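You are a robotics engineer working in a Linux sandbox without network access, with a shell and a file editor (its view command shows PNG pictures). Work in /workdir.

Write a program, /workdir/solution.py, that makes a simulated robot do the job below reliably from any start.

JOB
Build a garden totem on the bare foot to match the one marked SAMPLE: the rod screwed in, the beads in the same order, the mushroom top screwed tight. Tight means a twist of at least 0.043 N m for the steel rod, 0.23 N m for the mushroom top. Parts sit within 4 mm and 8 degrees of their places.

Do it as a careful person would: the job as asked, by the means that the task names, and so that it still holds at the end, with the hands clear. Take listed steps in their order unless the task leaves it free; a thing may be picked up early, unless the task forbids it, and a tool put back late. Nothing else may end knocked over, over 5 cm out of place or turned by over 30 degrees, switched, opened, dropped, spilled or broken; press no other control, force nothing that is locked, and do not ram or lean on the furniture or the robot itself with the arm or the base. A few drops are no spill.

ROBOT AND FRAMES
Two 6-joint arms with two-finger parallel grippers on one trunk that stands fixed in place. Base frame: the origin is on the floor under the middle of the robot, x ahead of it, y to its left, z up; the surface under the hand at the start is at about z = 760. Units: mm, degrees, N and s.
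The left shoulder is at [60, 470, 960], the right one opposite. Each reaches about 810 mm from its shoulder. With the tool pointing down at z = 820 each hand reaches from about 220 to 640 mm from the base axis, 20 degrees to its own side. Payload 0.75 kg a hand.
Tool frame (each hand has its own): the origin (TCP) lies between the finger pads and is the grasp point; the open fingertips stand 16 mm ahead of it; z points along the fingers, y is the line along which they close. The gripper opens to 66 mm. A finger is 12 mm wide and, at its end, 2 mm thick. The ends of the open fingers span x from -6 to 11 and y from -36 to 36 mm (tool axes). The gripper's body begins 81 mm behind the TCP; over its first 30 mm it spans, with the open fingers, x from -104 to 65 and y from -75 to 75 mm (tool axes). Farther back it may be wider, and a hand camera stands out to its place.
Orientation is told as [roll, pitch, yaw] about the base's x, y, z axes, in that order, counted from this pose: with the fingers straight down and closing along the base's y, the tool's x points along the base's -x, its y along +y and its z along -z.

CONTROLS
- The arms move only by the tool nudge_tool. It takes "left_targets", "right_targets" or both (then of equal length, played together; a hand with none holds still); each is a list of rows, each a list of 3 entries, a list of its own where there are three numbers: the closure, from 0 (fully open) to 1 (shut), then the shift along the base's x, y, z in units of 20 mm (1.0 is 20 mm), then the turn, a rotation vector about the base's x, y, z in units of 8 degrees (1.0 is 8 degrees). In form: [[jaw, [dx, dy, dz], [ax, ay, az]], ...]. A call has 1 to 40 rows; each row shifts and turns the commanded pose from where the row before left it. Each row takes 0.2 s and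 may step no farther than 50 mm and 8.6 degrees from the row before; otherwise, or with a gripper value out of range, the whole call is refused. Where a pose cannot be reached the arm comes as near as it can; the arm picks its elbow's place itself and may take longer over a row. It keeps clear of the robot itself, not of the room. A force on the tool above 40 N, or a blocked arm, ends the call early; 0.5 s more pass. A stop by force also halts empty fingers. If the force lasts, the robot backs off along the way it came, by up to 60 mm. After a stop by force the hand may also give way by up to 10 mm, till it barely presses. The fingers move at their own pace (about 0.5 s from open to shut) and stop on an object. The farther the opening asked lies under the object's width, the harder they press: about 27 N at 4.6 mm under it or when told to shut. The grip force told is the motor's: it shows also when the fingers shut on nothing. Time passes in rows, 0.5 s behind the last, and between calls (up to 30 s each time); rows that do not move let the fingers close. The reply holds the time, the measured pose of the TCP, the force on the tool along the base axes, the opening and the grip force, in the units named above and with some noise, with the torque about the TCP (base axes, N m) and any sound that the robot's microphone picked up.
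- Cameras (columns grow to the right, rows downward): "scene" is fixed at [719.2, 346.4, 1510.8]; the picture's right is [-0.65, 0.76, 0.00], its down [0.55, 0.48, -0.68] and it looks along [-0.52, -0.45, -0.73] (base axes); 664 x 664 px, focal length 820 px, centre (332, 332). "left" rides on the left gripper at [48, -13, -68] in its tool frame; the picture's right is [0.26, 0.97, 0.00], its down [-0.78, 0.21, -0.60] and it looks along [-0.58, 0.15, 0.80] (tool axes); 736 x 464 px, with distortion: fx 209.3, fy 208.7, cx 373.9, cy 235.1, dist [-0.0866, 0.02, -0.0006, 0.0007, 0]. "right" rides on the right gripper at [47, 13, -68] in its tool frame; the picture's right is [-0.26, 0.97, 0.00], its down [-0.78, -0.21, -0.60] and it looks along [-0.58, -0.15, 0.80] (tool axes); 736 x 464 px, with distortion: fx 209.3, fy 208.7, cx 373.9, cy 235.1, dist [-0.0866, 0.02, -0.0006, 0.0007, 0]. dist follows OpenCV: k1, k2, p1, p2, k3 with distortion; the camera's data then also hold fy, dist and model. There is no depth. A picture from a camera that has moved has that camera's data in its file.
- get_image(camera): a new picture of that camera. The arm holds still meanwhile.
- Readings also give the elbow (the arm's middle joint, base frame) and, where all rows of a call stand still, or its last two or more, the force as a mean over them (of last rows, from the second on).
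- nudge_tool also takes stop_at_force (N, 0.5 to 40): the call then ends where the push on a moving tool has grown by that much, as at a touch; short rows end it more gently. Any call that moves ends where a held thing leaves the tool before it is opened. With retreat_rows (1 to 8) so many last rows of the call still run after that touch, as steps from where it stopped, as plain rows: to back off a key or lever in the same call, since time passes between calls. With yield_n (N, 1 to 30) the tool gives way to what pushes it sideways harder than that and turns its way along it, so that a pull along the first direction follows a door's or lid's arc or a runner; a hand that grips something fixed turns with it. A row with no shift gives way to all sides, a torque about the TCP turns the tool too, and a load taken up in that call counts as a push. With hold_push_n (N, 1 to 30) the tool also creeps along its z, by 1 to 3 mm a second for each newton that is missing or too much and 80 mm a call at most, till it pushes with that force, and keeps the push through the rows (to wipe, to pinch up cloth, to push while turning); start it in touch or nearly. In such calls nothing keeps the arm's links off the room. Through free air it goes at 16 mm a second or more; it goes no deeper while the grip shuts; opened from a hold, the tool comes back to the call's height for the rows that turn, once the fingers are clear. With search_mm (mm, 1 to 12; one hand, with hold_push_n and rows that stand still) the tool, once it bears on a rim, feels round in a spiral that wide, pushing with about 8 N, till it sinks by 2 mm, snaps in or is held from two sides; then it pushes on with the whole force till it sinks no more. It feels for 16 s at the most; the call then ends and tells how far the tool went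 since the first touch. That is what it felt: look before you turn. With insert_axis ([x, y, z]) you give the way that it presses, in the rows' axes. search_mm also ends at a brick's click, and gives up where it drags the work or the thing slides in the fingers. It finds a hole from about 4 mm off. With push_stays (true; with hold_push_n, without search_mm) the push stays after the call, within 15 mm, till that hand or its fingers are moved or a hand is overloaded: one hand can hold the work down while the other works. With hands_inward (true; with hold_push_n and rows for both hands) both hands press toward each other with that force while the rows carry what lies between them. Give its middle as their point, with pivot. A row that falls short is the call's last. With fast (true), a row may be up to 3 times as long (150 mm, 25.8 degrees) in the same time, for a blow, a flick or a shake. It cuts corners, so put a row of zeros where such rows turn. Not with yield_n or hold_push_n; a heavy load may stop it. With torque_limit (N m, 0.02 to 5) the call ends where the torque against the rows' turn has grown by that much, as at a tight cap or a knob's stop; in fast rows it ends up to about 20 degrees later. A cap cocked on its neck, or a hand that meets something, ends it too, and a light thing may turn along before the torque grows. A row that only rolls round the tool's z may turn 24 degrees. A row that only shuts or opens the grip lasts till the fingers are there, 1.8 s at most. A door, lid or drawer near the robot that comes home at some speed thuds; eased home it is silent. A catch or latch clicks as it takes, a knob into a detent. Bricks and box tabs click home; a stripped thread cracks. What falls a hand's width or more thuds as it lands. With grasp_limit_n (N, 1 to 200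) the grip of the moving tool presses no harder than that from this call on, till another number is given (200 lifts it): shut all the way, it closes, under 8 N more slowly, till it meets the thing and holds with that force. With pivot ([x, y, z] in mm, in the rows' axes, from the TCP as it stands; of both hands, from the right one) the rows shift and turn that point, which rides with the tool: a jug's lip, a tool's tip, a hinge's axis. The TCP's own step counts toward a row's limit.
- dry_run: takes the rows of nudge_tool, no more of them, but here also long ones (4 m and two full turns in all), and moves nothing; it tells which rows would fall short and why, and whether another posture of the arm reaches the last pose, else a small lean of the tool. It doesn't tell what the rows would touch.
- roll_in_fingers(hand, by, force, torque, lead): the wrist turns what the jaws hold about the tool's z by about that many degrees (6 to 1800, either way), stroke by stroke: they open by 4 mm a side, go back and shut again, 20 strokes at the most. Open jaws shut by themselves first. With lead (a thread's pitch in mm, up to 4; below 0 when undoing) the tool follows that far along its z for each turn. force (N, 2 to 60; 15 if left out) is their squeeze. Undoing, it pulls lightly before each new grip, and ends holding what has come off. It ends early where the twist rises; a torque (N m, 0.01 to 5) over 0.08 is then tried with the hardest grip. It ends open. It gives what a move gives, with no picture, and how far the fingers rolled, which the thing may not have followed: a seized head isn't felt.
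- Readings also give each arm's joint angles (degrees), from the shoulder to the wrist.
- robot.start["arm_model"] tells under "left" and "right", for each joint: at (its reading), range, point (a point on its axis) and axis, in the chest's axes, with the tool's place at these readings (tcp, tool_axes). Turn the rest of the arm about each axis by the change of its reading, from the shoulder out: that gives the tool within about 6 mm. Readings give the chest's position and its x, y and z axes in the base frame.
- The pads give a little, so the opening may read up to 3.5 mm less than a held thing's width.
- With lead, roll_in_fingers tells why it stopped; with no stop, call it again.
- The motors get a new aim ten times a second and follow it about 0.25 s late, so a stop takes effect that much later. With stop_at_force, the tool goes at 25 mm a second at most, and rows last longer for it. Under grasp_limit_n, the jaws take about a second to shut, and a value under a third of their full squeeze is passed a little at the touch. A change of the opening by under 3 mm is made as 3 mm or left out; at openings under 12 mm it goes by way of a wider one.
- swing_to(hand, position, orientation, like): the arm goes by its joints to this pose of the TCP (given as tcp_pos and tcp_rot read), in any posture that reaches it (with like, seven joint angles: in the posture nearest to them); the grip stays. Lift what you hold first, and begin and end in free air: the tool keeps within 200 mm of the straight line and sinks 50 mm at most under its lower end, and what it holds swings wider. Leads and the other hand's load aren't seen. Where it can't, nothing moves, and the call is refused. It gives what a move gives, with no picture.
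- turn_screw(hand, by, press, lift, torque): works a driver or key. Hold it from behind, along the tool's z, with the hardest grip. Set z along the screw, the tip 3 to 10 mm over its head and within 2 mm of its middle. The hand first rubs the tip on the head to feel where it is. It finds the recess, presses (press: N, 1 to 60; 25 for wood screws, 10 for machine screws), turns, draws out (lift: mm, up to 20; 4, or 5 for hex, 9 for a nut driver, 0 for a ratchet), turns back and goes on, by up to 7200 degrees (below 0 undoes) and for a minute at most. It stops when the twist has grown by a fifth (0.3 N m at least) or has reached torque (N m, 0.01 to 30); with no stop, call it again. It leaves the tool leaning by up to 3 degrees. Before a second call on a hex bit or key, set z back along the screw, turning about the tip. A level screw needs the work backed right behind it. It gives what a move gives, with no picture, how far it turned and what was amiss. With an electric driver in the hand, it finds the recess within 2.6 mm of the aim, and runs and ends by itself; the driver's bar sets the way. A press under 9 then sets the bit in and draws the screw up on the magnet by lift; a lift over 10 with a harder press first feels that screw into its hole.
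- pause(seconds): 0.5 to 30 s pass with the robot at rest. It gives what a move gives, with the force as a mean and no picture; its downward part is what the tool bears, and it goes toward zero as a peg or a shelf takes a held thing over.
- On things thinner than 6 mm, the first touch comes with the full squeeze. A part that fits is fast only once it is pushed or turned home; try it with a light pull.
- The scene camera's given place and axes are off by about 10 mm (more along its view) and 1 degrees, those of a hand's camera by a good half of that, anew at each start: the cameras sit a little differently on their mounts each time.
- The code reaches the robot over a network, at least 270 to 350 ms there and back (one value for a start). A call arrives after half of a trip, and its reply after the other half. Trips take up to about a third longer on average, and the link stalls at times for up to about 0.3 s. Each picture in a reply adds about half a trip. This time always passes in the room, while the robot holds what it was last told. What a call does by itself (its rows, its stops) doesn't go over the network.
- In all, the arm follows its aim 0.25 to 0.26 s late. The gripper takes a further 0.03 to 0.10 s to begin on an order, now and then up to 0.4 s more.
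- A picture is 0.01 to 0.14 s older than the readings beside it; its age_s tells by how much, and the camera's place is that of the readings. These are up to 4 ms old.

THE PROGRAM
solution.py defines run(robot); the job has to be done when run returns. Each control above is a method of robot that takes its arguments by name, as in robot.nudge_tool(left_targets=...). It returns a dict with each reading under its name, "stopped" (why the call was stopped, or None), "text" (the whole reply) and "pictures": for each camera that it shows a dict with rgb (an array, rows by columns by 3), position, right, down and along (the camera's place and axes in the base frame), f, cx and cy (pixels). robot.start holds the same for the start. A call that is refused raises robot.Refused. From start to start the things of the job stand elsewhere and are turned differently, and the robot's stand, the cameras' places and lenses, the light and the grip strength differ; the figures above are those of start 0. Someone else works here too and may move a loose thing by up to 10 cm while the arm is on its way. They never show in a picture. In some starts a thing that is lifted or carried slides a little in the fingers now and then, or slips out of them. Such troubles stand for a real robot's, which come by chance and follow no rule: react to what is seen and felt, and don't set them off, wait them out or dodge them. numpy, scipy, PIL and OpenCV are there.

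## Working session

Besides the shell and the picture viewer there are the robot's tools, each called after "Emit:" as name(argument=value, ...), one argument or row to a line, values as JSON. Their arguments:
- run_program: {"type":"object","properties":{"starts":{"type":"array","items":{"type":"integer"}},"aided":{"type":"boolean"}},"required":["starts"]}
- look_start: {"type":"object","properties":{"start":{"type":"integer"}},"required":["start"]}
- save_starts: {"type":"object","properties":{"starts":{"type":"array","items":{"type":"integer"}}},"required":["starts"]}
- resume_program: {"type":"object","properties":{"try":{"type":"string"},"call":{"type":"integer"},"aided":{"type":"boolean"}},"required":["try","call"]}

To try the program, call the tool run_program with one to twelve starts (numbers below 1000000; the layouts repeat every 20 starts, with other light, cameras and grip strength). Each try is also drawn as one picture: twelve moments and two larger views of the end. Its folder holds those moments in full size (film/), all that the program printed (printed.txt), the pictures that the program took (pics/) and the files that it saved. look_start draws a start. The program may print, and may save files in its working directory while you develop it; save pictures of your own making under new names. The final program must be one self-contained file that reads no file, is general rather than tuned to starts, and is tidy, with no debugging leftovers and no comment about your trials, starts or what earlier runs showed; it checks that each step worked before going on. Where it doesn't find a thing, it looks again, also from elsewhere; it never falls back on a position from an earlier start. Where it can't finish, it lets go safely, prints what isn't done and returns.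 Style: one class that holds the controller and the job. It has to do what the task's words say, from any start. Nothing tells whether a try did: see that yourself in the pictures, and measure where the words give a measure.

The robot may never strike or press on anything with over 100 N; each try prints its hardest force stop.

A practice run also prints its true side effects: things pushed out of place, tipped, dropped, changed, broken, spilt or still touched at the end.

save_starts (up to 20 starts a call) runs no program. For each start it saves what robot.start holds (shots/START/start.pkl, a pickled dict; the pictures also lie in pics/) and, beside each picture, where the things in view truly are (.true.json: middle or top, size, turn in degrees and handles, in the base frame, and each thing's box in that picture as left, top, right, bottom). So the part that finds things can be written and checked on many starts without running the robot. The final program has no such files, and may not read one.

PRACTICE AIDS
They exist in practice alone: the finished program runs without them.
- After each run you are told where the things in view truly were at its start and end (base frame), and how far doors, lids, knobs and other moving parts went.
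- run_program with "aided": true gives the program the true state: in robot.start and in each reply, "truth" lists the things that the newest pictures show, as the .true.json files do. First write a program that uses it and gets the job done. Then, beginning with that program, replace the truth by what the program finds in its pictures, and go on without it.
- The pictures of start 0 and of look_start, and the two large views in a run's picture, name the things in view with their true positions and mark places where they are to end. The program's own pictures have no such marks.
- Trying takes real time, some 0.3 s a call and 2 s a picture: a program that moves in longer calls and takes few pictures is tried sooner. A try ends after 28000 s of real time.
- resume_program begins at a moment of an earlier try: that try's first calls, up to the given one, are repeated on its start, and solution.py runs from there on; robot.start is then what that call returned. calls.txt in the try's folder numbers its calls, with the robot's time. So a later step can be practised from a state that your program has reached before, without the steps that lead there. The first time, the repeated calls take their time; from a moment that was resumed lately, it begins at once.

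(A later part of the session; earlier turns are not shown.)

```bash
cd /workdir/src; sed -n 1,360p e_job.py
```

```text
# The controller and the job

MODEL_DOUBT = np.r_[np.array([1, 0.7, 0.7, 2, 1.5, 3.5]) * DEG, 25, 25, 1.5, 6 * DEG]
MODEL_DRIFT = np.r_[np.array([0.15, 0.15, 0.2, 0.6, 0.4, 0.6]) * DEG, 0.3, 0.3, 0, 0.05 * DEG]
MOUNT_DOUBT, FOOT_PLAY = np.repeat([0.3, 0.002], 3), np.array([0.7, 0.7, 0.02])
PARKING = {"left": np.array([280.0, 470, 1100]), "right": np.array([280.0, -470, 1100])}
SEARCH_SPOTS = [(-60, 130), (-60, -130), (40, 0), (-140, 0), (40, 260), (-120, 280), (60, -130), (-120, -280),
                (160, 130), (160, -100), (0, -320), (0, 400)]
BEST_LEAN, PLACING_LEANS, SETTING_LEANS = 25 * DEG, (-22 * DEG, 48 * DEG), (-46 * DEG, 60 * DEG)
GRASP_LEANS = np.array([-150, -135, -120, -105, -90, -75, -60, -40, -20, -10, 0, 10, 18, 25, 32, 40, 47,
                        60, 75, 90, 105, 120, 135, 150, 165, 180]) * DEG
TILT_SLACKS = (0.2, 0.2, 0.3, 0.3, 0.45, 0.45)
BOARD_SEEN = 0.33


class TotemBuilder:
    """Steers both arms by what their cameras see of the board, and builds the totem with them."""

    def __init__(self, robot):
        self.robot, self.reply = robot, robot.start
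        self.arms = [Record(hand=hand, model=np.r_[np.zeros(8), BOARD_LEVEL, 0], doubt=np.diag(MODEL_DOUBT ** 2),
                            mount=relative(make_view(robot.start["pictures"][hand]), *read_pose(robot.start, hand)),
                            seen=read_joints(robot.start, hand), command=None, trim=np.zeros(6),
                            opening=FULL_OPENING, white=None, part=None, held=None, parked=False)
                     for hand in SHOULDER]
        self.foot, self.poses = np.zeros(3), {ROD.name: IN_HOLDER}
        self.last_spots, self.tried, self.order, self.built = {}, [], [], []

    # Moving

    def joints(self, arm):
        return read_joints(self.reply, arm.hand)

    def tool(self, arm):
        return true_pose(arm.hand, arm.model, self.joints(arm))

    def reading(self, arm, name):
        return np.array(self.reply[arm.hand + "_" + name], float)

    def anchor(self, arm):
        """Sets the arm's command to where the arm is, so that the command is known."""
        if arm.command is None:
            q = self.joints(arm)
            command = q + dead_band(q)[0]
            place, axes, _ = forward(arm.hand, command)
            angles = Rotation.from_matrix(axes @ DOWN).as_euler("xyz", degrees=True)
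            self.reply = self.robot.swing_to(hand=arm.hand, position=place.tolist(), orientation=angles.tolist(),
                                             like=self.reading(arm, "joint angles").tolist())
            arm.command = command

    def nudge(self, arm, steps, **options):
        jaw = float(np.clip(1 - arm.opening / FULL_OPENING, 0, 1))
        rows = [[jaw, (shift / 20).tolist(), (vector / (8 * DEG)).tolist()] for shift, vector in steps]
        for first in range(0, len(rows), 40):
            self.reply = self.robot.nudge_tool(**{arm.hand + "_targets": rows[first:first + 40]}, **options)
            cause = self.reply["stopped"]
            if cause:
                arm.command = None
                if arm.part or not ("left the tool" in cause or "torque" in cause):
                    raise RuntimeError(cause)
                return

    def send(self, arm, commands, fast=False, **options):
        """Plays joint commands as rows of tool steps."""
        poses, steps = [forward(arm.hand, q) for q in [arm.command] + commands], []
        for (place, axes, _), (next_place, next_axes, _) in zip(poses, poses[1:]):
            shift, vector = next_place - place, turn_vector(next_axes @ axes.T)
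            count = 1 + int(max(np.linalg.norm(shift) / 48, np.linalg.norm(vector) / ((25 if fast else 8.4) * DEG)))
            steps += [(shift / count, vector / count)] * count
        arm.command = commands[-1]
        self.nudge(arm, steps + [np.zeros((2, 3))], fast=fast, **options)

    def steer(self, arm, route, free=True, **options):
        """Leads the joints along a route, allowing for their sag and friction; a free move refines that."""
        self.anchor(arm)
        q = self.joints(arm)
        middle, half = dead_band(q)
        side, run, commands = np.clip((arm.command - q - middle) / half, -1, 1), np.zeros(6), []
        for step in np.diff([q] + route, axis=0):
            q = q + step
            side, run = np.clip(side + step / (0.04 * DEG), -1, 1), np.where(step * run >= 0, run + step, step)
            middle, half = dead_band(q)
            commands.append(q + middle + side * (half + arm.trim))
        self.send(arm, commands, **options)
        if free and arm.command is not None:
            if np.linalg.norm(forward(arm.hand, q)[0] - self.reading(arm, "tcp_pos")) > 12:
                arm.command = None
                raise RuntimeError("the " + arm.hand + " arm doesn't get where it should")
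            short = (q - self.joints(arm)) * (np.abs(run) > DEG)
            short /= max(1, np.abs(short).max() / (0.4 * DEG))
            arm.command = arm.command - 0.45 * short
            arm.trim = np.clip(arm.trim + 0.12 * short * np.sign(run), -0.2 * DEG, 0.3 * DEG)

    def slide(self, arm, place, axes, step=25.0, free=True):
        self.steer(arm, line_between(arm, self.tool(arm), place, axes, step), free)

    def travel(self, arm, place, axes):
        """Goes to a pose over everything on the table, with the other arm out of the way."""
        for other in self.arms:
            if other is not arm:
                self.park(other)
        arm.parked = False
        self.steer(arm, route_between(arm, self.maps(), self.load_points(arm), self.tool(arm), place, axes))

    def park(self, arm):
        if not arm.parked:
            goal = true_pose(arm.hand, arm.model, inverse(arm.hand, PARKING[arm.hand], DOWN))
            self.steer(arm, route_between(arm, self.maps(), self.load_points(arm), self.tool(arm), **vars(goal)))
            arm.parked = True

    def settle(self, arm, place, axes, point=GRIP_POINT, leeway=0.8, tries=5):
        """Takes out what a move has left over at a point of the tool, with as few joints as will do."""
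        scale = 1 / np.array([leeway, leeway, 2, 1.2 * DEG, 1.2 * DEG, 2 * DEG])
        last_way, last_q = np.zeros(6), self.joints(arm)
        for _ in range(tries):
            self.anchor(arm)
            q, tool = self.joints(arm), self.tool(arm)
            miss = scale * np.r_[place + axes @ point - posed(point, tool), turn_vector(axes @ tool.axes.T)]
            if np.linalg.norm(miss) < 1.2:
                return
            shifts, turns = about_z(-arm.model[9]) @ forward(arm.hand, q + arm.model[:6])[2].reshape(2, 3, 6)
            step = fewest_joints(np.r_[shifts + np.cross(turns.T, axes @ point).T, turns] * scale[:, None], miss)
            if not step.any():
                return
            way, (middle, half) = np.sign(step), dead_band(q)
            command = np.where(way == 0, (arm.command + q + middle) / 2, q + step + middle + way * (half + arm.trim))
            stuck = (way != 0) & (way == last_way) & (np.abs(q - last_q) < 0.06 * DEG)
            last_way, last_q = way, q
            self.send(arm, [np.where(stuck, way * np.maximum(way * command, way * arm.command + JOINT_JERK), command)])

    def sink(self, arm, place, axes, depths):
        """Goes down from a pose to one depth after the other, till something holds the tool back."""
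        for depth in depths:
            self.slide(arm, place - Z * depth, axes, free=False)
            above = self.tool(arm).place[2] - place[2]
            patience = 4 if self.reading(arm, "wrist_force")[2] > 12 else 6 if above < 2.5 else 10
            if above + depth > patience:
                return

    def set_jaws(self, arm, opening, force=FULL_GRIP):
        arm.opening = opening
        self.nudge(arm, [np.zeros((2, 3))], grasp_limit_n=force)

    def grips(self, arm, part):
        return max(2 * part.radius - 7, 2) < self.reading(arm, "grip_width") < 2 * part.radius + 2.5

    def bodies(self, *without):
        return [posed(PARTS[name].bulk, pose) for name, pose in self.poses.items() if name not in without]

    def maps(self, *without):
        return height_maps(self.bodies(*without))

    def load_points(self, arm):
        points = gripper_points(self.reading(arm, "grip_width"))
        return np.r_[points, posed(arm.part.bulk, arm.held)] if arm.part else points

    # Looking

    def photograph(self, arm):
        return make_view(self.robot.get_image(camera=arm.hand)["pictures"][arm.hand])

    def carried(self, arm):
        """The corners of the fingers and of what they hold, in the board's frame."""
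        bodies = list(finger_corners(self.reading(arm, "grip_width"), -45.0))
        bodies += [posed(arm.part.bulk, arm.held)] if arm.part else []
        return [posed(corners, self.tool(arm)) for corners in bodies]

    def scenery(self, arm, *without):
        return BOARD + [solid(corners, edged=False) for corners in self.carried(arm) + self.bodies(*without)]

    def align(self, arm, view, model, doubt, rough):
        """The arm's model, its doubt and the view as a fit of the board corrects them, with the fit's quality."""
        def seen_with(model):
            tool = true_pose(arm.hand, model, self.joints(arm))
            return placed(view, posed(arm.mount.eye, tool), tool.axes @ arm.mount.axes)

        expected, probes = seen_with(model), [seen_with(model + step) for step in np.eye(10) * 1e-4]
        white = measure_white(expected)
        view.white = expected.white = arm.white if white is None else white
        if view.white is None:
            return Record(quality=0.0)
        effect = np.stack([np.r_[probe.eye - expected.eye, turn_vector(probe.axes @ expected.axes.T)] / 1e-4
                           for probe in probes], 1)
        view_doubt = effect @ doubt @ effect.T + np.diag(MOUNT_DOUBT ** 2)
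        prior = block_diag(view_doubt, np.diag(FOOT_PLAY ** 2))
        step = search_board(expected)[0] if rough else np.zeros(6)
        state, covariance, quality = fit_board(expected, self.scenery(arm), step, prior)
        gain = doubt @ effect.T @ np.linalg.inv(view_doubt)
        return Record(model=model + gain @ state[:6], doubt=doubt - gain @ (view_doubt - covariance[:6, :6]) @ gain.T,
                      view=shifted(expected, state), foot=state[6:] * FLAT, quality=quality)

    def lock_on(self, arm, view, boards):
        """Tries rough poses of the board on a view and adopts the best, if the board truly shows there."""
        doubt = np.diag(MODEL_DOUBT ** 2)
        fits = [self.align(arm, view, np.r_[np.zeros(6), board], doubt, True) for board in boards]
        fit = max(fits, key=lambda fit: fit.quality)
        if fit.quality < BOARD_SEEN:
            return False
        fit = self.align(arm, view, fit.model, doubt, False)
        arm.model, arm.doubt, arm.white, arm.seen = fit.model, fit.doubt, fit.view.white, self.joints(arm)
        self.note_parts(arm, fit.view)
        return True

    def look(self, arm):
        """Takes a picture, corrects the arm's model by it and notes where the loose parts lie."""
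        view, q = self.photograph(arm), self.joints(arm)
        doubt = arm.doubt + np.diag(MODEL_DRIFT * min(1, 0.15 + 2 * np.abs(q - arm.seen).max())) ** 2
        fit = self.align(arm, view, arm.model, doubt, False)
        if fit.quality < BOARD_SEEN:
            other = self.align(arm, view, arm.model, doubt + np.diag(MODEL_DOUBT ** 2) / 4, True)
            fit = other if other.quality > max(BOARD_SEEN, fit.quality + 0.1) else fit
        arm.model, arm.doubt, arm.white, arm.seen, self.foot = fit.model, fit.doubt, fit.view.white, q, fit.foot
        fit.view.quality = fit.quality
        self.note_parts(arm, fit.view)
        return fit.view

    def note_parts(self, arm, view):
        sort_colours(view)
        view.found, view.carried = {}, self.carried(arm)
        for name, part in PARTS.items():
            if name not in self.built and part is not arm.part:
                pose = find_loose(view, part, self.poses.get(name))
                if pose:
                    self.poses[name] = view.found[name] = pose

    def find_board(self):
        """Lets each arm's camera find the board, from one place after another."""
        lost, known = list(self.arms), []
        for out, aside, lean in ((400, 190, 10), (470, 190, 25), (330, 260, 0), (450, 330, 20)):
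            for arm in lost:
                side = np.sign(SHOULDER[arm.hand][1])
                goal = inverse(arm.hand, np.array([out, side * aside, 1100]), leaning(-side * 30 * DEG, lean * DEG))
                self.steer(arm, list(np.linspace(self.joints(arm), goal, 10)[1:]))
            views = {arm.hand: self.photograph(arm) for arm in lost}
            for arm in lost:
                arm.mount.rgb = np.maximum(arm.mount.rgb, views[arm.hand].rgb)  # only the fingers stay dark
                arm.mount = find_mount(arm.mount, self.reading(arm, "grip_width"))
            for arm in lost * 2:
                view = views[arm.hand]
                if arm.white is None and self.lock_on(arm, view, known or guess_board_poses(view, 3)):
                    known = [arm.model[6:]]
            lost = [arm for arm in lost if arm.white is None]
            if not lost:
                return
        raise RuntimeError("the board isn't found")

    def view_spot(self, spot, distance, lean, aside=0.0):
        """Looks at a spot from about this distance and lean, with the arm that does so best."""
        maps, choices = self.maps(), []
        for arm in self.arms:
            points = self.load_points(arm)
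            for swing, more, farther in itertools.product(np.arange(-60, 61, 20) * DEG, (0, 0.2, 0.4), (0, 60, 130)):
                axes = leaning(heading(spot - shoulder_of(arm)) + aside + swing, lean + more)
                place = spot - axes @ (arm.mount.eye + (distance + farther) * unit(Z - 0.25 * X))
                ease = ease_of(arm, maps, points, [place, place - 30 * Z], axes)
                if ease is not None:
                    choices.append((ease - abs(swing) / 2 - more - farther / 200 - 0.3 * arm.parked, arm, place, axes))
        if not choices:
            return None
        _, arm, place, axes = max(choices, key=lambda choice: choice[0])
        self.travel(arm, place, axes)
        return self.look(arm)

    def read_sample(self):
        for aside in (0, 0.6, -0.6):
            view = self.view_spot(SAMPLE + 95 * Z, 230, 40 * DEG, aside)
            self.order = view and read_order(view, SAMPLE)
            if self.order:
                return
        raise RuntimeError("the sample's beads can't be made out")

    def find(self, part):
        """Where a part lies; if that isn't known, looks for it from one place after another."""
        near = [self.last_spots[part.name][:2]] if part.name in self.last_spots else []
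        for spot in near + SEARCH_SPOTS:
            if part.name in self.poses:
                break
            self.view_spot(np.r_[spot, 0.0], 300, 5 * DEG)
        if part.name not in self.poses:
            raise RuntimeError("the " + part.name + " isn't found")
        return self.poses[part.name]

    def forget(self, part):
        self.last_spots[part.name] = self.poses.pop(part.name).place

    def look_at_foot(self, arm):
        view = self.look(arm)
        if view.quality < BOARD_SEEN:
            raise RuntimeError("the foot doesn't show where it should")
        return view

    def check_hold(self, arm):
        """Looks how the part sits in the fingers; True if it sits as was thought."""
        view, held = placed(self.look_at_foot(arm), arm.mount.eye, arm.mount.axes), arm.held
        if arm.part is not ROD:  # the camera sees the rod end on; its hold is felt instead
            arm.held = find_held(view, arm.part, held)
        return arm.held is held

    # Planning

    def seat(self, part):
        """The height of a part's middle on the finished totem."""
        if part is ROD:
            return ROD_TIP - ROD_LENGTH / 2
        if part is TOP:
            return ROD_TIP - TOP_LEAD_IN - TOP_THREAD + part.height / 2
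        below = itertools.takewhile(lambda bead: bead is not part, self.order)
        return FOOT_HEIGHT + sum(bead.height for bead in below) + part.height / 2

    def plan_placing(self, arm, part, held, maps):
        """The best tool axes that hold a part upright over the foot, with their ease; None if there are none."""
        lean, upright = upright_grip(part, held)
        if not PLACING_LEANS[0] <= lean <= PLACING_LEANS[1]:
            return None
        seat, points, choices = self.seat(part), gripper_points(opening_for(part)), []
        lowest = seat if part is ROD or part is TOP else release_height(part, held, upright, seat)
        for swing in np.arange(-105, 106, 15) * DEG:
            axes = about_z(heading(-shoulder_of(arm)) + swing) @ upright
            places = [Z * height - axes @ held.place for height in (lowest, part.entry + part.height / 2 + 20)]
            ease = ease_of(arm, maps, points, places, axes)
            if ease is not None:
                choices.append(Record(axes=axes, ease=ease - (lowest - seat) / 100))
        return max(choices, key=lambda choice: choice.ease, default=None)

    def plan_grasp(self, part, pose):
        """The best way to take a part: if possible, one that needs no second grasp and hasn't failed before."""
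        maps, totem_maps = self.maps(part.name), self.maps(part.name, *self.built)
        frame, holds = tilt_to(axis_near(part, pose, Z)), []
        for arm, lean in itertools.product(self.arms, GRASP_LEANS):
            held = Record(place=GRIP_POINT - part.grip_level * leaning(0, lean)[2], axes=leaning(0, lean).T)
            placing, lean = self.plan_placing(arm, part, held, totem_maps), upright_grip(part, held)[0]
            worth = placing.ease if placing else -1 - 3 * abs(lean - np.clip(lean, *SETTING_LEANS))
            if lean > part.least_lean:
                holds.append((arm, held.axes.T, worth - abs(lean - BEST_LEAN) / 3 - 0.1 * arm.parked))
        for count, opening in ((72, opening_for(part)), (360, 2 * part.radius + 7)):
            points, choices = gripper_points(opening), []
            for (arm, hold, worth), way in itertools.product(holds, circle(count)):
                axes = frame @ about_z(heading(way)) @ hold
                grasp = axes[2, 2] < -np.cos(61 * DEG) and abs(axes[2, 1]) < 0.45 and grasp_with(part, pose, axes, maps)
                if grasp:
                    grasp.aloft = within_reach(arm, grasp.place + 140 * (-axes[:, 2] if part is ROD else Z), axes)
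                    places = [grasp.place, grasp.place + 25 * grasp.way, grasp.aloft]
                    grasp.arm, grasp.opening, grasp.ease = arm, opening, ease_of(arm, maps, points, places, axes)
                    if grasp.ease is not None:
                        flaws = abs(axes[2, 1]) / 2 + grasp.lack / 50 + 0.3 * times_tried(grasp, self.tried)
                        choices.append((worth + grasp.ease - flaws, grasp))
            best = max(choices, key=lambda choice: choice[0], default=(0, None))[1]
            if best and best.ease > 0:
                break
        if not best:
            raise RuntimeError("the " + part.name + " can't be reached")
        self.tried.append(best)
        return best

    def plan_strokes(self, part):
        """The arm, and its tool axes in clockwise order, for the widest stroke about the totem's axis."""
        maps, points, choices = self.maps(*self.built), gripper_points(opening_for(part)), []
        spot = Z * (self.seat(part) + part.turning_level + 3)
        for arm, lean in itertools.product(self.arms, np.array([0, 14, 22, 30, 38, 46]) * DEG):
            def free(axes):
```

```bash
cd /workdir/src; sed -n 360,700p e_job.py
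```

```text
            def free(axes):
                q = joints_for(arm, spot - axes @ TURNING_POINT, axes)
                return in_range(q, -5 * DEG) and headroom(maps[8], arm_points(arm, q, points)).min() > 5

            swings = np.arange(56, -57, -8) if lean else np.arange(120, -121, -20)
            sweep = [leaning(heading(-shoulder_of(arm)) + swing * DEG, lean) for swing in swings]
            for run in [list(run) for passable, run in itertools.groupby(sweep, free) if passable]:
                angle = (len(run) - 1) * (swings[0] - swings[1]) * DEG
                choices.append(Record(arm=arm, sweep=run, angle=angle, fast=not lean, worth=angle - lean / 2))
        plan = max(choices, key=lambda choice: choice.worth, default=None)
        if not plan or plan.angle < 20 * DEG:
            raise RuntimeError("there is no room to turn the " + part.name)
        return plan

    # Handling the parts

    def approach(self, part, slack):
        """Brings the open fingers round a part, looking on the way; None if it shifts, or tilts by over `slack`."""
        pose = self.find(part)
        grasp = self.plan_grasp(part, pose)
        arm = grasp.arm
        self.set_jaws(arm, grasp.opening)
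        if grasp.ease < 0.3 or part is ROD:
            self.travel(arm, grasp.aloft, grasp.axes)
            self.look(arm)
            self.slide(arm, grasp.place + 65 * grasp.way, grasp.axes, 12)
        else:
            self.travel(arm, within_reach(arm, grasp.place + 65 * grasp.way, grasp.axes), grasp.axes)
        for height in (25, 0, None):
            view = self.look(arm)
            if part is ROD:  # close by, the camera sees the rod end on and can't make it out
                plausible = height != 25
            else:
                plausible = colour_share(view, part, pose, self.scenery(arm, part.name)) > 0.87 - slack / 2
            if part.name not in view.found and not plausible:
                self.forget(part)
                return None
            seen = view.found.get(part.name, pose)
            before = axis_near(part, pose, Z)
            after, shift = axis_near(part, seen, before), np.linalg.norm(seen.place - pose.place)
            if shift > (12 if height == 25 else 5) or tilt_between(before, after) > slack:
                return None
            axes = turn(np.cross(before, after) * TILT_SLACKS[0] / slack) @ grasp.axes
            pose, grasp = seen, grasp_with(part, seen, axes, self.maps(part.name))
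            if not grasp:
                return None
            if height is not None:
                self.slide(arm, grasp.place + height * grasp.way, grasp.axes, 12)
            if height != 25:
                self.settle(arm, grasp.place, grasp.axes, leeway=1.0)
        grasp.arm = arm
        return grasp

    def pick_up(self, part):
        grasp = next(filter(None, (self.approach(part, slack) for slack in TILT_SLACKS)), None)
        if not grasp:
            raise RuntimeError("the " + part.name + " doesn't keep still")
        arm = grasp.arm
        self.set_jaws(arm, 0)
        self.forget(part)
        if not self.grips(arm, part):
            raise RuntimeError("the grasp missed the " + part.name)
        arm.part, arm.held = part, pinched(grasp.pose, self.tool(arm))
        self.slide(arm, grasp.place + (20 + part.hover) * grasp.way, grasp.axes, 10, free=False)
        return arm

    def let_go(self, arm, clear_at):
        """Opens the fingers where they are and lifts them to this height."""
        part, tool = arm.part, self.tool(arm)
        self.poses[part.name] = Record(place=posed(arm.held.place, tool), axes=tool.axes @ arm.held.axes)
        arm.part = None
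        self.set_jaws(arm, opening_for(part))
        self.slide(arm, tool.place * FLAT + Z * clear_at, tool.axes, 15)

    def plan_setting_down(self, arm):
        """The tool's pose that stands the held part on a free and handy spot of the board; the rod is laid down."""
        part, held, maps, choices = arm.part, arm.held, self.maps(), []
        wanted = upright_grip(part, held)[0] - (part is ROD) * np.pi / 2
        leans = np.clip(wanted, *SETTING_LEANS) + np.array([-18, -8, 0, 8, 18]) * DEG
        leans = np.unique(np.clip(leans, *SETTING_LEANS))
        points = gripper_points(opening_for(part))
        core = posed(np.linspace(-0.4, 0.4, 12)[:, None] * Z * part.height, held)
        ends = np.r_[posed(part.corners, held), points[points[:, 2] > 15] + Z]
        shoulder = min(map(shoulder_of, self.arms), key=np.linalg.norm)
        for spots in free_spots(maps, part.radius):
            for spot, swing, lean in itertools.product(spots, np.arange(-120, 121, 30) * DEG, leans):
                axes = leaning(heading(spot - shoulder_of(arm)) + swing, lean)
                place = spot - axes @ held.place * FLAT + Z * (1 - (ends @ axes[2]).min())
                ease = ease_of(arm, maps, np.r_[points, core], [place, place + 40 * Z], axes)
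                if ease is not None:
                    far = max(np.linalg.norm(spot - shoulder) - 580, 0)
                    choices.append((ease - 3 * abs(lean - wanted) - far / 100, place, axes))
            if choices:
                return max(choices, key=lambda choice: choice[0])[1:]
        raise RuntimeError("there is no room to put the " + part.name + " down")

    def set_down(self, arm):
        part, (place, axes) = arm.part, self.plan_setting_down(arm)
        self.travel(arm, place + 30 * Z, axes)
        self.look(arm)
        self.slide(arm, place + 6 * Z, axes, 12)
        self.sink(arm, place + 6 * Z, axes, (3, 6))
        self.let_go(arm, place[2] + 70)
        self.forget(part)

    def bring_over_foot(self, part):
        """Takes a part and holds it upright a little over its way in; gives the arm and its tool axes."""
        arm = next((arm for arm in self.arms if arm.part is part), None)
        for _ in range(8):
            if not arm or not arm.part:
                arm = self.pick_up(part)
            plan = self.plan_placing(arm, part, arm.held, self.maps(*self.built))
            if not plan:
                self.set_down(arm)
                continue
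            self.travel(arm, self.place_over(arm, plan.axes, part.hover), plan.axes)
            if self.check_hold(arm) and (part is not ROD or self.check_length(arm, plan.axes)):
                return arm, plan.axes
        raise RuntimeError("the " + part.name + " can't be held upright")

    def place_over(self, arm, axes, gap):
        """The tool's place that holds the part's lower end this far over its way in."""
        return self.foot + Z * (arm.part.entry + gap) - axes @ lower_end(arm.part, arm.held)

    def depth_in(self, arm):
        """Looks how far the part's lower end lies under its way in."""
        self.look_at_foot(arm)
        return arm.part.entry - posed(lower_end(arm.part, arm.held), self.tool(arm))[2]

    def check_length(self, arm, axes):
        """Sets the rod on the foot beside the hole, to feel where its end is; True if it hasn't slid far."""
        place = self.place_over(arm, axes, 0) + 12 * unit(axes[:, 1] * FLAT)
        self.sink(arm, place, axes, np.r_[np.arange(-ROD.hover, 0, 4), 0, 2, 4])
        slid = -self.depth_in(arm)
        arm.held = Record(place=arm.held.place - slid * axes[2], axes=arm.held.axes)
        self.slide(arm, self.tool(arm).place + 10 * Z, axes, 5)
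        return abs(slid) < 3

    def touch_down(self, arm, axes, depth):
        """Lowers the part on the totem's axis; gives how far its end got into its way in."""
        end = lower_end(arm.part, arm.held)
        self.slide(arm, self.place_over(arm, axes, 4), axes, 8)
        self.look_at_foot(arm)
        self.settle(arm, self.place_over(arm, axes, 4), axes, end, 0.5)
        self.sink(arm, self.place_over(arm, axes, 0), axes, np.arange(-2, depth + 1, 2))
        reached = self.depth_in(arm)
        if arm.part is ROD and 0.3 < reached < 2:  # caught on the hole's chamfer
            self.settle(arm, self.place_over(arm, axes, -ROD_LEAD_IN), axes, end, 0.5, 3)
            reached = self.depth_in(arm)
        return reached

    def enter(self, part, depth, enough):
        """Feeds a part's lower end into the foot or onto the rod, feeling about if it doesn't go at once."""
        arm, axes = self.bring_over_foot(part)
        held = arm.held
        for arm.held in likely_holds(part, held):
            upright = axes @ held.axes @ arm.held.axes.T
            if self.touch_down(arm, upright, depth) > enough:
                return arm, upright
            arm.held = held
            self.slide(arm, self.tool(arm).place + 20 * Z, upright, 8)
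            if not self.check_hold(arm):
                break
        raise RuntimeError("the " + part.name + " doesn't go in")

    def height_on_totem(self, view, part):
        """How far over its seat a part shows on the totem; None if it doesn't show there."""
        middle = upright_at(self.foot + Z * (self.seat(part) + part.thread / 2))
        seen = view and find_standing(view, part, middle, np.array([0.7, 0.7, 4]))
        if not seen or (np.abs(seen.place - middle.place) > [4, 4, 10]).any():
            return None
        return seen.place[2] - self.seat(part)

    def confirm(self, view, part):
        if self.height_on_totem(view, part) is not None:
            self.poses[part.name] = upright_at(self.foot + Z * (self.seat(part) + part.thread))
            self.built.append(part.name)
        return part.name in self.built

    def add(self, part):
        """Stands the rod in the foot, threads a bead or sets the top on the rod, and sees that it is there."""
        if part.name in self.last_spots and not any(arm.part for arm in self.arms):
            if self.confirm(self.view_spot(Z * self.seat(part), 190, 25 * DEG), part):
                return
            if part.name in self.poses and np.linalg.norm(self.poses[part.name].place[:2]) < 15:
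                self.forget(part)
        if part is ROD:
            arm, axes = self.enter(part, ROD_LEAD_IN + 3, 1.6)
        elif part is TOP:
            arm, axes = self.enter(part, TOP_LEAD_IN + 3, 4.0)
        else:
            arm, axes = self.enter(part, 12, 8.0)
            height = release_height(part, arm.held, axes, self.seat(part))
            self.slide(arm, self.foot + Z * height - axes @ arm.held.place, axes, 8, free=False)
        self.let_go(arm, max(self.seat(part) + part.height / 2 + part.thread, ROD_TIP) + 35)
        if not self.confirm(self.look_at_foot(arm), part):
            raise RuntimeError("the " + part.name + " doesn't show on the totem")

    # Screwing

    def sweep(self, plan, orientations, height, **options):
        """Swings the tool round the totem's axis."""
        route = [joints_for(plan.arm, self.foot + Z * height - axes @ TURNING_POINT, axes) for axes in orientations]
        self.steer(plan.arm, route, fast=plan.fast, **options)

    def stroke(self, plan, part, height, force, push, **limit):
        """Grips at this height, turns clockwise, lets go and turns back; True if the twist ended the turn."""
        arm, axes = plan.arm, plan.sweep[0]
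        self.settle(arm, self.foot + Z * height - axes @ TURNING_POINT, axes, TURNING_POINT, 1.3, 3)
        self.set_jaws(arm, 0, force)
        if not self.grips(arm, part):
            raise RuntimeError("the fingers missed the " + part.name)
        self.sweep(plan, plan.sweep[1:], height - push, free=False, **limit)
        tight = "torque" in (self.reply["stopped"] or "")
        self.set_jaws(arm, min(2 * part.radius + 13, FULL_OPENING))
        reached = np.argmax([(axes * self.tool(arm).axes).sum() for axes in plan.sweep])
        self.sweep(plan, plan.sweep[max(reached - 1, 0)::-1], height)
        return tight

    def spare_thread(self, part):
        """Looks from the side how far a part still stands over its seat."""
        for arm in self.arms:
            if arm.opening < FULL_OPENING:
                self.set_jaws(arm, FULL_OPENING)
        for aside in (0, 0.6, -0.6):
            spare = self.height_on_totem(self.view_spot(Z * (ROD_TIP - 20), 150, 40 * DEG, aside), part)
            if spare is not None:
                return float(np.clip(spare, 0, part.thread))
        raise RuntimeError("the " + part.name + " doesn't show on the totem")

    def begin_strokes(self, plan, part, height):
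        """Comes down round the part and looks from both ends of a stroke, with the fingers open."""
        arm, middle = plan.arm, len(plan.sweep) // 2
        axes = plan.sweep[middle]
        self.set_jaws(arm, opening_for(part))
        self.travel(arm, within_reach(arm, self.foot + Z * (height + 55) - axes @ TURNING_POINT, axes), axes)
        self.look_at_foot(arm)
        self.slide(arm, self.foot + Z * height - axes @ TURNING_POINT, axes, 12)
        self.sweep(plan, plan.sweep[middle::-1], height)
        self.look_at_foot(arm)
        self.sweep(plan, plan.sweep[1:], height)
        self.look_at_foot(arm)
        self.sweep(plan, plan.sweep[-2::-1], height)

    def tighten_rod(self):
        """The rod's small twist drowns in the joints' friction: turns on till it shows home, then some more."""
        plan = self.plan_strokes(ROD)
        for _ in range(4):
            spare = self.spare_thread(ROD)
            home, height = spare < 1.5, self.seat(ROD) + ROD.turning_level + spare
            self.begin_strokes(plan, ROD, height)
            for done in np.arange(0, spare + (2.5 if home else 1), PITCH * plan.angle / (2 * np.pi)):
                self.stroke(plan, ROD, height - min(done, spare), FULL_GRIP, 4 if spare - done > 3 else 1.5)
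            if home:
                self.poses[ROD.name] = upright_at(self.foot + Z * self.seat(ROD))
                return
        raise RuntimeError("the rod doesn't go down its thread")

    def tighten_top(self):
        """Turns the top till the twist stops two strokes in a row; grips harder if the fingers slip before."""
        plan, spare = self.plan_strokes(TOP), self.spare_thread(TOP)
        height, force, stops = self.seat(TOP) + TOP.turning_level + spare, 19.0, 0
        self.begin_strokes(plan, TOP, height)
        for done in np.arange(0, 2 * TOP_THREAD, PITCH * plan.angle / (2 * np.pi)):
            tight = self.stroke(plan, TOP, height - min(done, spare), force, 3 if spare - done > 2 else 1.5,
                                torque_limit=1.3 * TOP_TWIST)
            stops = stops + 1 if tight else 0
            if stops == 2:
                break
            force += done > spare + 1.5
        if self.spare_thread(TOP) > 2 or stops < 2:
            raise RuntimeError("the top doesn't screw tight")

    # The job

    def recover(self):
        """After a trouble: notes what has left the fingers, frees empty ones and lifts the hand."""
        for arm in self.arms:
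            if arm.parked:
                continue
            tool = self.tool(arm)
            if arm.part and not self.grips(arm, arm.part):
                self.last_spots[arm.part.name], arm.part = tool.place, None
            if not arm.part:
                self.set_jaws(arm, FULL_OPENING)
            self.slide(arm, tool.place + Z * 30, tool.axes, 10)

    def attempt(self, step, *parts):
        """Does a step; after a trouble, makes things safe and begins it anew. False if it never works."""
        for earlier in range(6):
            try:
                if earlier:
                    self.recover()
                step(*parts)
                return True
            except Exception as trouble:
                print("Trouble:", trouble)
        return False

    def withdraw(self):
        for arm in self.arms:
            if arm.part:
                self.set_down(arm)
            if arm.white is not None:
                self.park(arm)

    def steps(self):
        yield "finding the board", self.find_board
        yield "reading the sample", self.read_sample
        yield "standing the rod in the foot", self.add, ROD
        yield "screwing the rod tight", self.tighten_rod
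        for bead in self.order:
            yield "threading the " + bead.name, self.add, bead
        yield "setting the top on the rod", self.add, TOP
        yield "screwing the top tight", self.tighten_top

    def build(self):
        steps = self.steps()
        for name, *step in steps:
            if not self.attempt(*step):
                print("Not done:", ", ".join([name] + [later[0] for later in steps]))
                self.attempt(self.recover)
        self.attempt(self.withdraw)


def run(robot):
    TotemBuilder(robot).build()
```

```bash
cd /workdir/src; cat c_parts.py
```

```text
# The loose parts

def describe_part(name, colour, bodies, patches, petals=0):
    """A part about its middle, z along its hole. Patches are its holes or its stem's end, as (radius, z)."""
    corners = np.concatenate(bodies)
    corners = corners[ConvexHull(corners).vertices]
    radius, _, half = corners.max(0)
    return Record(name=name, colour=colour, petals=petals, patches=patches, painted=corners, corners=corners,
                  radius=radius, height=2 * half, solids=[solid(body) for body in bodies],
                  bulk=lathe([(radius, -half), (radius, half)], 12), grip_level=0.0, turning_level=0.0,
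                  least_lean=-np.pi, entry=ROD_TIP, hover=20.0, thread=0.0, steadiness=10.0)


def describe_bead(colour, profile, petals=0, petal_offset=0.0):
    """`profile` gives the upper half of the turned shape, or of each petal."""
    half = profile[-1][1]
    profile = profile + [(r, -z) for r, z in profile]
    bodies = [lathe(profile)]
    if petals:
        bodies = [lathe(profile, 16) + spot * petal_offset for spot in circle(petals)]
        bodies.append(lathe([(petal_offset, -half), (petal_offset, half)], 16))
    holes = [(BORE, half - COUNTERSINK), (BORE, COUNTERSINK - half)]
    bead = describe_part(colour + " bead", colour, bodies, holes, petals)
    bead.solids += [solid(lathe([(r, z), (r, z * 1.001)], 24), "hole", 3 * COUNTERSINK) for r, z in holes]
    return bead


def describe_top(dome):
    top = describe_part("mushroom top", "red", [lathe(dome)], [(STEM, -dome[-1][1])])
    stem = lathe([top.patches[0], (STEM, dome[0][1])])
    top.corners = np.r_[top.corners, stem]
    top.solids.append(solid(stem, "label"))
    top.grip_level = top.turning_level = dome[1][1] - 1
    top.thread, top.steadiness = TOP_THREAD, 30.0
    return top


def describe_rod():
    end = ROD_LENGTH / 2
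    rod = describe_part("steel rod", None, [lathe([(3.3, -end), (4, 0.7 - end), (4, end - 0.7), (3.3, end)], 16)], [])
    rod.grip_level, rod.turning_level, rod.least_lean = 48 - end, end - 22, 29 * DEG
    rod.entry, rod.hover, rod.thread = FOOT_HEIGHT, 90.0, ROD_THREAD
    return rod


def arc(width, height, level=0.0, steps=6):
    """A quarter of an ellipse, as a profile."""
    return [(width * np.cos(a), level + height * np.sin(a)) for a in np.linspace(0, np.pi / 2, steps + 1)]


SEEN, CLEARLY_SEEN = 0.2, 0.42  # shares of a part's outline
BORE, COUNTERSINK, STEM = 4.65, 1.3, 12.0
BEADS = [describe_bead("blue", [(24.8, 11), (21, 15)]),
         describe_bead("yellow", [(8.1, 5), (6.5, 6.8), (2.6, 7.5)], 8, 19.3),
         describe_bead("green", [(r, min(z, 18)) for r, z in arc(20.6, 20.8, steps=10)[:9]]),
         describe_bead("pink", [(10.2, 5.6), (9, 7), (6, 7.5)], 6, 15.2),
         describe_bead("purple", [(17, 9), (12.6, 13)])]
TOP, ROD = describe_top([(24.9, -5.2)] + arc(24.9, 20.3, -0.8, 10)), describe_rod()
PARTS = {part.name: part for part in BEADS + [TOP, ROD]}
IN_HOLDER = upright_at(HOLDER + Z * ROD_LENGTH / 2)

# For each colour: its range of hues, the least chroma and brightness, and a looser test that holds in shade too.
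COLOURS = {"blue": ((160, 220), 0.15, -1.5, (-4.5, -10, 0)), "yellow": ((17, 42), 0.35, -1.5, (0, 0, 7)),
           "green": ((55, 130), 0.2, -1.5, (0, 0, 8)), "pink": ((-82, -39), 0.12, -0.4, (0, 0, -12)),
           "purple": ((-138, -85), 0.17, -1.5, (0, 0, -13)), "red": ((-37, -17), 0.45, -1.5, (0, 0, -9))}


def sort_colours(view):
    """Adds to the view, for each colour, where it surely shows and where it may."""
    tones = tone(cv2.GaussianBlur(view.rgb, (0, 0), 0.8) / view.white)
    flat = tones[..., 1:] * [0.5 ** 0.5, (2 / 3) ** 0.5]
    hue, chroma = heading(flat) / DEG, np.linalg.norm(flat, axis=-1)
    view.light = np.exp(tones[..., 0]).astype(np.float32)
    view.surely = {name: ((hue - low) % 360 < high - low) & (chroma > least) & (tones[..., 0] > darkest)
                   for name, ((low, high), least, darkest, _) in COLOURS.items()}
    free = ~np.any(list(view.surely.values()), 0)
    view.maybe = {name: view.surely[name] | (free & (tones @ tests[3] > 1)) for name, tests in COLOURS.items()}


def grown(mask, pixels):
    return cv2.distanceTransform((~mask).astype(np.uint8), cv2.DIST_L2, 3) <= pixels


def blobs_of(view, colour, allowed, count=8):
    """For the largest patches of a colour, the rays round what surely and what maybe belongs to them."""
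    def tidy(mask):
        return cv2.morphologyEx((mask & allowed).astype(np.uint8), cv2.MORPH_OPEN, np.ones((3, 3))) > 0

    def rays_round(mask):
        return rays(view, cv2.convexHull(cv2.findNonZero(mask.astype(np.uint8)))[:, 0].astype(float))

    surely, maybe = tidy(view.surely[colour]), tidy(view.maybe[colour])
    labels = cv2.connectedComponents(grown(surely, 3).astype(np.uint8))[1] * surely
    areas = np.bincount(labels[surely], minlength=1)
    return [(rays_round(labels == k), rays_round(maybe & grown(labels == k, 0.6 * areas[k] ** 0.5)))
            for k in np.argsort(-areas)[:count] if areas[k] > 50]


def middle_ray(ways):
    frame = tilt_to(unit(ways.mean(0)))
    return unit(frame @ ((ways @ frame).min(0) + (ways @ frame).max(0)))


def spread_of_axes(part, tilts):
    """Axes for a part tilted by each of these angles every way, and turned two ways if it has petals."""
    spins = (0, np.pi / part.petals) if part.petals else (0,)
    return np.array([tilt_to(np.sin(tilt) * way + np.cos(tilt) * Z) @ about_z(spin) for tilt in tilts
                     for way in circle(1 + int(np.sin(tilt) * (11 if part.petals else 20))) for spin in spins])


def match_blob(view, part, blob, guesses):
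    """Moves each guessed pose till the part's outline spans the blob, sharpens the best few and picks one."""
    frame, sides = tilt_to(middle_ray(blob[0])), circle(24)
    extents = np.stack([(ways @ frame / (ways @ frame[:, 2:]) @ sides.T).max(0) for ways in blob])
    normals = (sides - extents[0][:, None] * Z) @ frame.T
    pixel = np.linalg.norm(guesses.place - view.eye, axis=1)[:, None, None] / view.focal[0]
    state, firmness = np.zeros_like(guesses.spread), guesses.spread ** -2
    for blur in (8, 4, 2, 1.5, 1, 1):
        places, axes = guesses.place + state[:, :3], turn(state[:, 3:]) @ guesses.axes
        levers = part.painted @ axes.transpose(0, 2, 1)
        points = (levers + places[:, None] - view.eye) @ frame
        spans = sides @ (points / points[..., 2:]).transpose(0, 2, 1)
        levers = np.take_along_axis(levers, spans.argmax(2)[..., None], 1)
        misses = (extents - spans.max(2)[:, None]) * view.focal[0]
        weights = 1 / (blur ** 2 + misses ** 2)
        jacobian = np.concatenate([np.broadcast_to(normals, levers.shape), np.cross(levers, normals)], -1) / pixel
        across = jacobian.transpose(0, 2, 1)
        pull = across @ (weights * misses).sum(1)[..., None] - (firmness * state)[..., None]
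        stiffness = across * weights.sum(1)[:, None] @ jacobian + firmness[:, None] * np.eye(6)
        state += np.linalg.solve(stiffness, pull)[..., 0]
    costs = (guesses.rarity + np.log1p(misses ** 2).sum((1, 2)) / 2 + 2 * np.log1p(firmness * state ** 2 / 2).sum(1)
             - 15 * patch_merit(view, part, places, axes))
    guesses.state, fits = state, []
    while len(fits) < 5 and costs.min() < np.inf:
        k = costs.argmin()
        fits.append((fit_part(view, part, subset(guesses, k)), costs[k]))
        costs[(axes[..., 2] @ axes[k, :, 2] > np.cos(15 * DEG)) & (np.linalg.norm(places - places[k], axis=1) < 5)
              & (guesses.rarity >= guesses.rarity[k])] = np.inf
    return max(fits, key=lambda fit: fit[0].quality - 0.006 * fit[1])[0]


def patch_merit(view, part, places, axes):
    """For each pose, how clearly a hole or the stem shows where it should."""
    light = view.light * view.maybe[part.colour] if part is TOP else view.light
    merit = np.zeros(len(places))
    for radius, z in part.patches:
        patch, ring = (pick_up_colours(light, project(view, places[:, None] + points @ axes.transpose(0, 2, 1)))
                       for points in (circle(8) * radius * 0.5 + Z * z, circle(12) * radius * 1.7 + Z * z))
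        facing = np.sign(z) * (unit(view.eye - places - axes[..., 2] * z) * axes[..., 2]).sum(1)
        clarity = 1 - (patch.mean(1) + 0.1) / (np.median(ring, 1) + 0.1)
        merit += np.clip(facing * 4 - 0.6, 0, 1) * (np.clip(clarity * 2.5, 0, 1) - 0.3)
    return merit


def fit_part(view, part, guess):
    """Sharpens a matched pose by the part's edges; its quality is the share of them that shows."""
    def pose_for(x):
        return guess.place + x[:3], turn(x[3:]) @ guess.axes

    def pixels_for(x):
        return project(relative(view, *pose_for(x)), edges.points)

    paint = cv2.GaussianBlur(view.maybe[part.colour].astype(np.float32), (0, 0), 1.0)
    kinds = np.array([body.paint or "" for body in part.solids])
    state, gap = guess.state, np.clip(250 / np.linalg.norm(guess.place - view.eye), 1.5, 3)
    for reach, blurs in ((5, (2.5, 1.5, 1)), (3, (1, 0.7, 0.7))):
        edges = outline(part.solids, relative(view, *pose_for(state)), gap)
        edges = subset(edges, (edges.behind < 0) | (kinds[edges.owner] != ""))
        if len(edges.points) < 10:
            return Record(place=guess.place, axes=guess.axes, quality=0.0)
        kind = kinds[edges.owner][:, None]
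        sections, painted = cross_sections(view.rgb, edges, reach) / view.white, cross_sections(paint, edges, reach)
        darker = np.clip(slopes(sections.max(-1)) * 20, 0, 1)[:, 2:-2]
        trust = np.select([kind == "", kind == "hole"], [painted[:, :-8] * (1 - painted[:, 8:]), darker],
                          1 - painted[:, :-8])
        steps = best_steps(np.linalg.norm(slopes(sections), axis=-1), 0.08, trust)
        state, _, weights = fit_edges(edges, steps, pixels_for, state, np.diag(guess.spread ** 2), blurs)
    place, axes = pose_for(state)
    return Record(place=place, axes=axes, quality=weights.mean())


def resting_guesses(view, part, way, known):
    """Ways in which the part may lie on the board or the table, with its middle on this ray."""
    axes = spread_of_axes(part, np.arange(0, 181 if part is TOP else 91, 18) * DEG)
    heights = -(part.corners @ axes[:, 2].T).min(0)
    axes, levels = np.r_[axes, axes], np.repeat([0, -BOARD_THICKNESS], len(axes))
    places = view.eye + way * ((levels + np.tile(heights, 2) - view.eye[2]) / way[2])[:, None]
    upright, at_edge = axes[:, 2, 2] > 0.999, over_board(places, part.radius) & ~over_board(places, -5)
    spread = np.where(upright[:, None], [30, 30, 0.7, 0.01, 0.01, 0.5], [30, 30, 3, 0.15, 0.15, 0.5])
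    rarity = ~upright * (part.steadiness - 5 * at_edge + 30 * (part is TOP) * (axes[:, 2, 2] > 0.7))
    if known and part is TOP:
        rarity -= 15 * (axes[..., 2] @ known.axes[:, 2] > 0.97) * (np.linalg.norm(places - known.place, axis=1) < 12)
    guesses = Record(place=places, axes=axes, spread=spread, rarity=rarity)
    return subset(guesses, np.where(levels == 0, over_board(places, 10), ~over_board(places, -10)))


def find_resting(view, part, known):
    """The best fitting pose of a part that lies loose in view, or None."""
    found = []
    for blob in blobs_of(view, part.colour, ~covered_by(view, BOARD[SAMPLE_STACK].corners)):
        way = middle_ray(blob[0])
        distance = (10 - view.eye[2]) / min(way[2], -0.05)
        size = np.linalg.norm(blob[0] - way, axis=1).max() * distance / part.radius
        whole = in_picture(view, project(view, view.eye + 100 * blob[0])).all()
        if whole and 0.6 < size < 1.7 and over_board(view.eye + way * distance, 220):
            found.append(match_blob(view, part, blob, resting_guesses(view, part, way, known)))
    return max(found, key=lambda fit: fit.quality, default=None)


def find_near(view, part, expected, play):
    """The pose of a part that should be about where it is expected, give or take its play."""
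    axes = spread_of_axes(part, np.arange(0, 55, 18) * DEG)
    kept = axes[:, 2, 2] > 0.999
    guesses = Record(place=np.tile(expected.place, (len(axes), 1)), axes=expected.axes @ axes,
                     spread=np.where(kept[:, None], np.r_[play, 0.04, 0.04, 0.3], np.r_[2.5 * play, 0.15, 0.15, 0.3]),
                     rarity=~kept * 1.5 * part.steadiness, state=np.zeros((len(axes), 6)))
    best = fit_part(view, part, subset(guesses, 0))
    for blob in blobs_of(view, part.colour, grown(covered_by(view, posed(part.bulk, expected)), 25), 1):
        other = match_blob(view, part, blob, guesses)
        best = other if other.quality > best.quality + 0.05 else best
    return best


def colour_share(view, part, pose, scenery):
    """How much of what should show of a part, were it in this pose, has its colour."""
    corners = posed(part.painted, pose)
    pixels = np.argwhere(covered_by(view, corners))[::7, ::-1]
    columns, rows = pixels[cast([solid(corners)] + scenery, view.eye, rays(view, pixels))[0] == 0].T
    return view.maybe[part.colour][rows, columns].sum() / max(len(rows), 100)


def read_order(view, foot):
    """The beads on the foot at this place, from the bottom up; None if the view doesn't show them all."""
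    front = (circle(48)[np.arange(-4, 5)] * 0.9 + np.linspace(-0.3, 0.4, 8)[:, None, None] * Z).reshape(-1, 3)
    front = front @ about_z(-heading(view.eye - foot))
    paints = {colour: mask.astype(np.float32) for colour, mask in view.surely.items()}

    def shares(order):
        tops = FOOT_HEIGHT + np.cumsum([bead.height for bead in order])
        bands = [foot + Z * (top - bead.height / 2) + front * (FLAT * bead.radius + Z * bead.height)
                 for bead, top in zip(order, tops)]
        return [pick_up_colours(paints[bead.colour], project(view, band)).mean() for bead, band in zip(order, bands)]

    order = max(itertools.permutations(BEADS), key=lambda order: sum(shares(order)))
    return list(order) if min(shares(order)) > 0.4 else None


def fit_rod(view, expected, play):
    """Fits the shiny rod by its edges; it may have shifted by its play and may lean a little."""
    def pose_for(x):
        turned = turn(x[..., 3:])
        return expected.place * FLAT + x[..., :3] + turned @ (expected.place * Z), turned @ expected.axes

    def edges_for(x):
        place, axes = pose_for(x)
        hiding = [solid((corners - place) @ axes, edged=False) for corners in view.carried + ROD_SOCKETS]
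        return outline(ROD.solids + hiding, relative(view, place, axes), 2.0)

    spread = np.r_[play, 0.02, 0.02, 0.001]
    edges, chance = edges_for(np.zeros(6)), np.random.default_rng(0)
    unseen = Record(place=expected.place, axes=expected.axes, quality=0.0)
    if len(edges.points) < 20:
        return unseen
    soft = cv2.GaussianBlur(view.rgb, (0, 0), 1.0) / view.white.astype(np.float32)
    weights = np.where(np.abs(edges.points[:, 2]) > ROD_LENGTH / 2 - 1, 2.0, 1.0)
    trials = chance.normal(size=(600, 6)) * spread
    for _ in range(5):
        places, axes = pose_for(trials)
        pixels = project(view, places[:, None] + edges.points @ axes.transpose(0, 2, 1))
        inner, outer = (pick_up_colours(soft, pixels + step * edges.normals) for step in (-1.5, 1.5))
        merit = (np.clip(np.linalg.norm(outer - inner, axis=-1) / 0.2, 0, 1) @ weights / weights.sum()
                 - 0.005 * ((trials / spread) ** 2).sum(1))
        best = trials[np.argsort(-merit)[:20]]
        trials = np.r_[best, best[chance.integers(0, 10, 300)] + chance.normal(size=(300, 6)) * best.std(0) / 2]
    state, edges = best[0], edges_for(best[0])
    if len(edges.points) < 20:
        return unseen
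    steps = best_steps(np.linalg.norm(slopes(cross_sections(view.rgb, edges, 3) / view.white), axis=-1), 0.12, 1)
    state, _, weights = fit_edges(edges, steps, lambda x: project(relative(view, *pose_for(x)), edges.points),
                                  state, np.diag(spread ** 2), (1, 0.7, 0.7))
    place, axes = pose_for(state)
    return Record(place=place, axes=axes, quality=weights.sum() / (len(weights) + 10))


def find_standing(view, part, expected, play):
    """The pose of a part that stands about where it is expected, or None."""
    pose = fit_rod(view, expected, play) if part is ROD else find_near(view, part, expected, play)
    return pose if pose.quality > (CLEARLY_SEEN if part is ROD else SEEN) else None


def find_loose(view, part, known):
    """The pose of a part that isn't on the totem yet, or None; less has to show where it is known to be."""
    if part is ROD:
        return find_standing(view, ROD, IN_HOLDER, np.full(3, 0.5)) and IN_HOLDER
    pose = find_resting(view, part, known)
    shift = np.linalg.norm(pose.place - known.place) if pose and known else np.inf
    return pose if pose and pose.quality > CLEARLY_SEEN - np.interp(shift, (3, 9), (0.1, 0)) else None


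def find_held(view, part, held):
    """How a bead or the top sits in the fingers, for a view in the tool's frame; `held` unless clearly otherwise."""
    seen = find_near(view, part, held, np.array([2, 1, 2.0]))
    shift = np.linalg.norm(lower_end(part, seen) - lower_end(part, held))
    tilt = tilt_between(axis_near(part, seen, held.axes[:, 2]), held.axes[:, 2])
    return seen if seen.quality > SEEN and (tilt > 6 * DEG or shift > 2.5) else held
```

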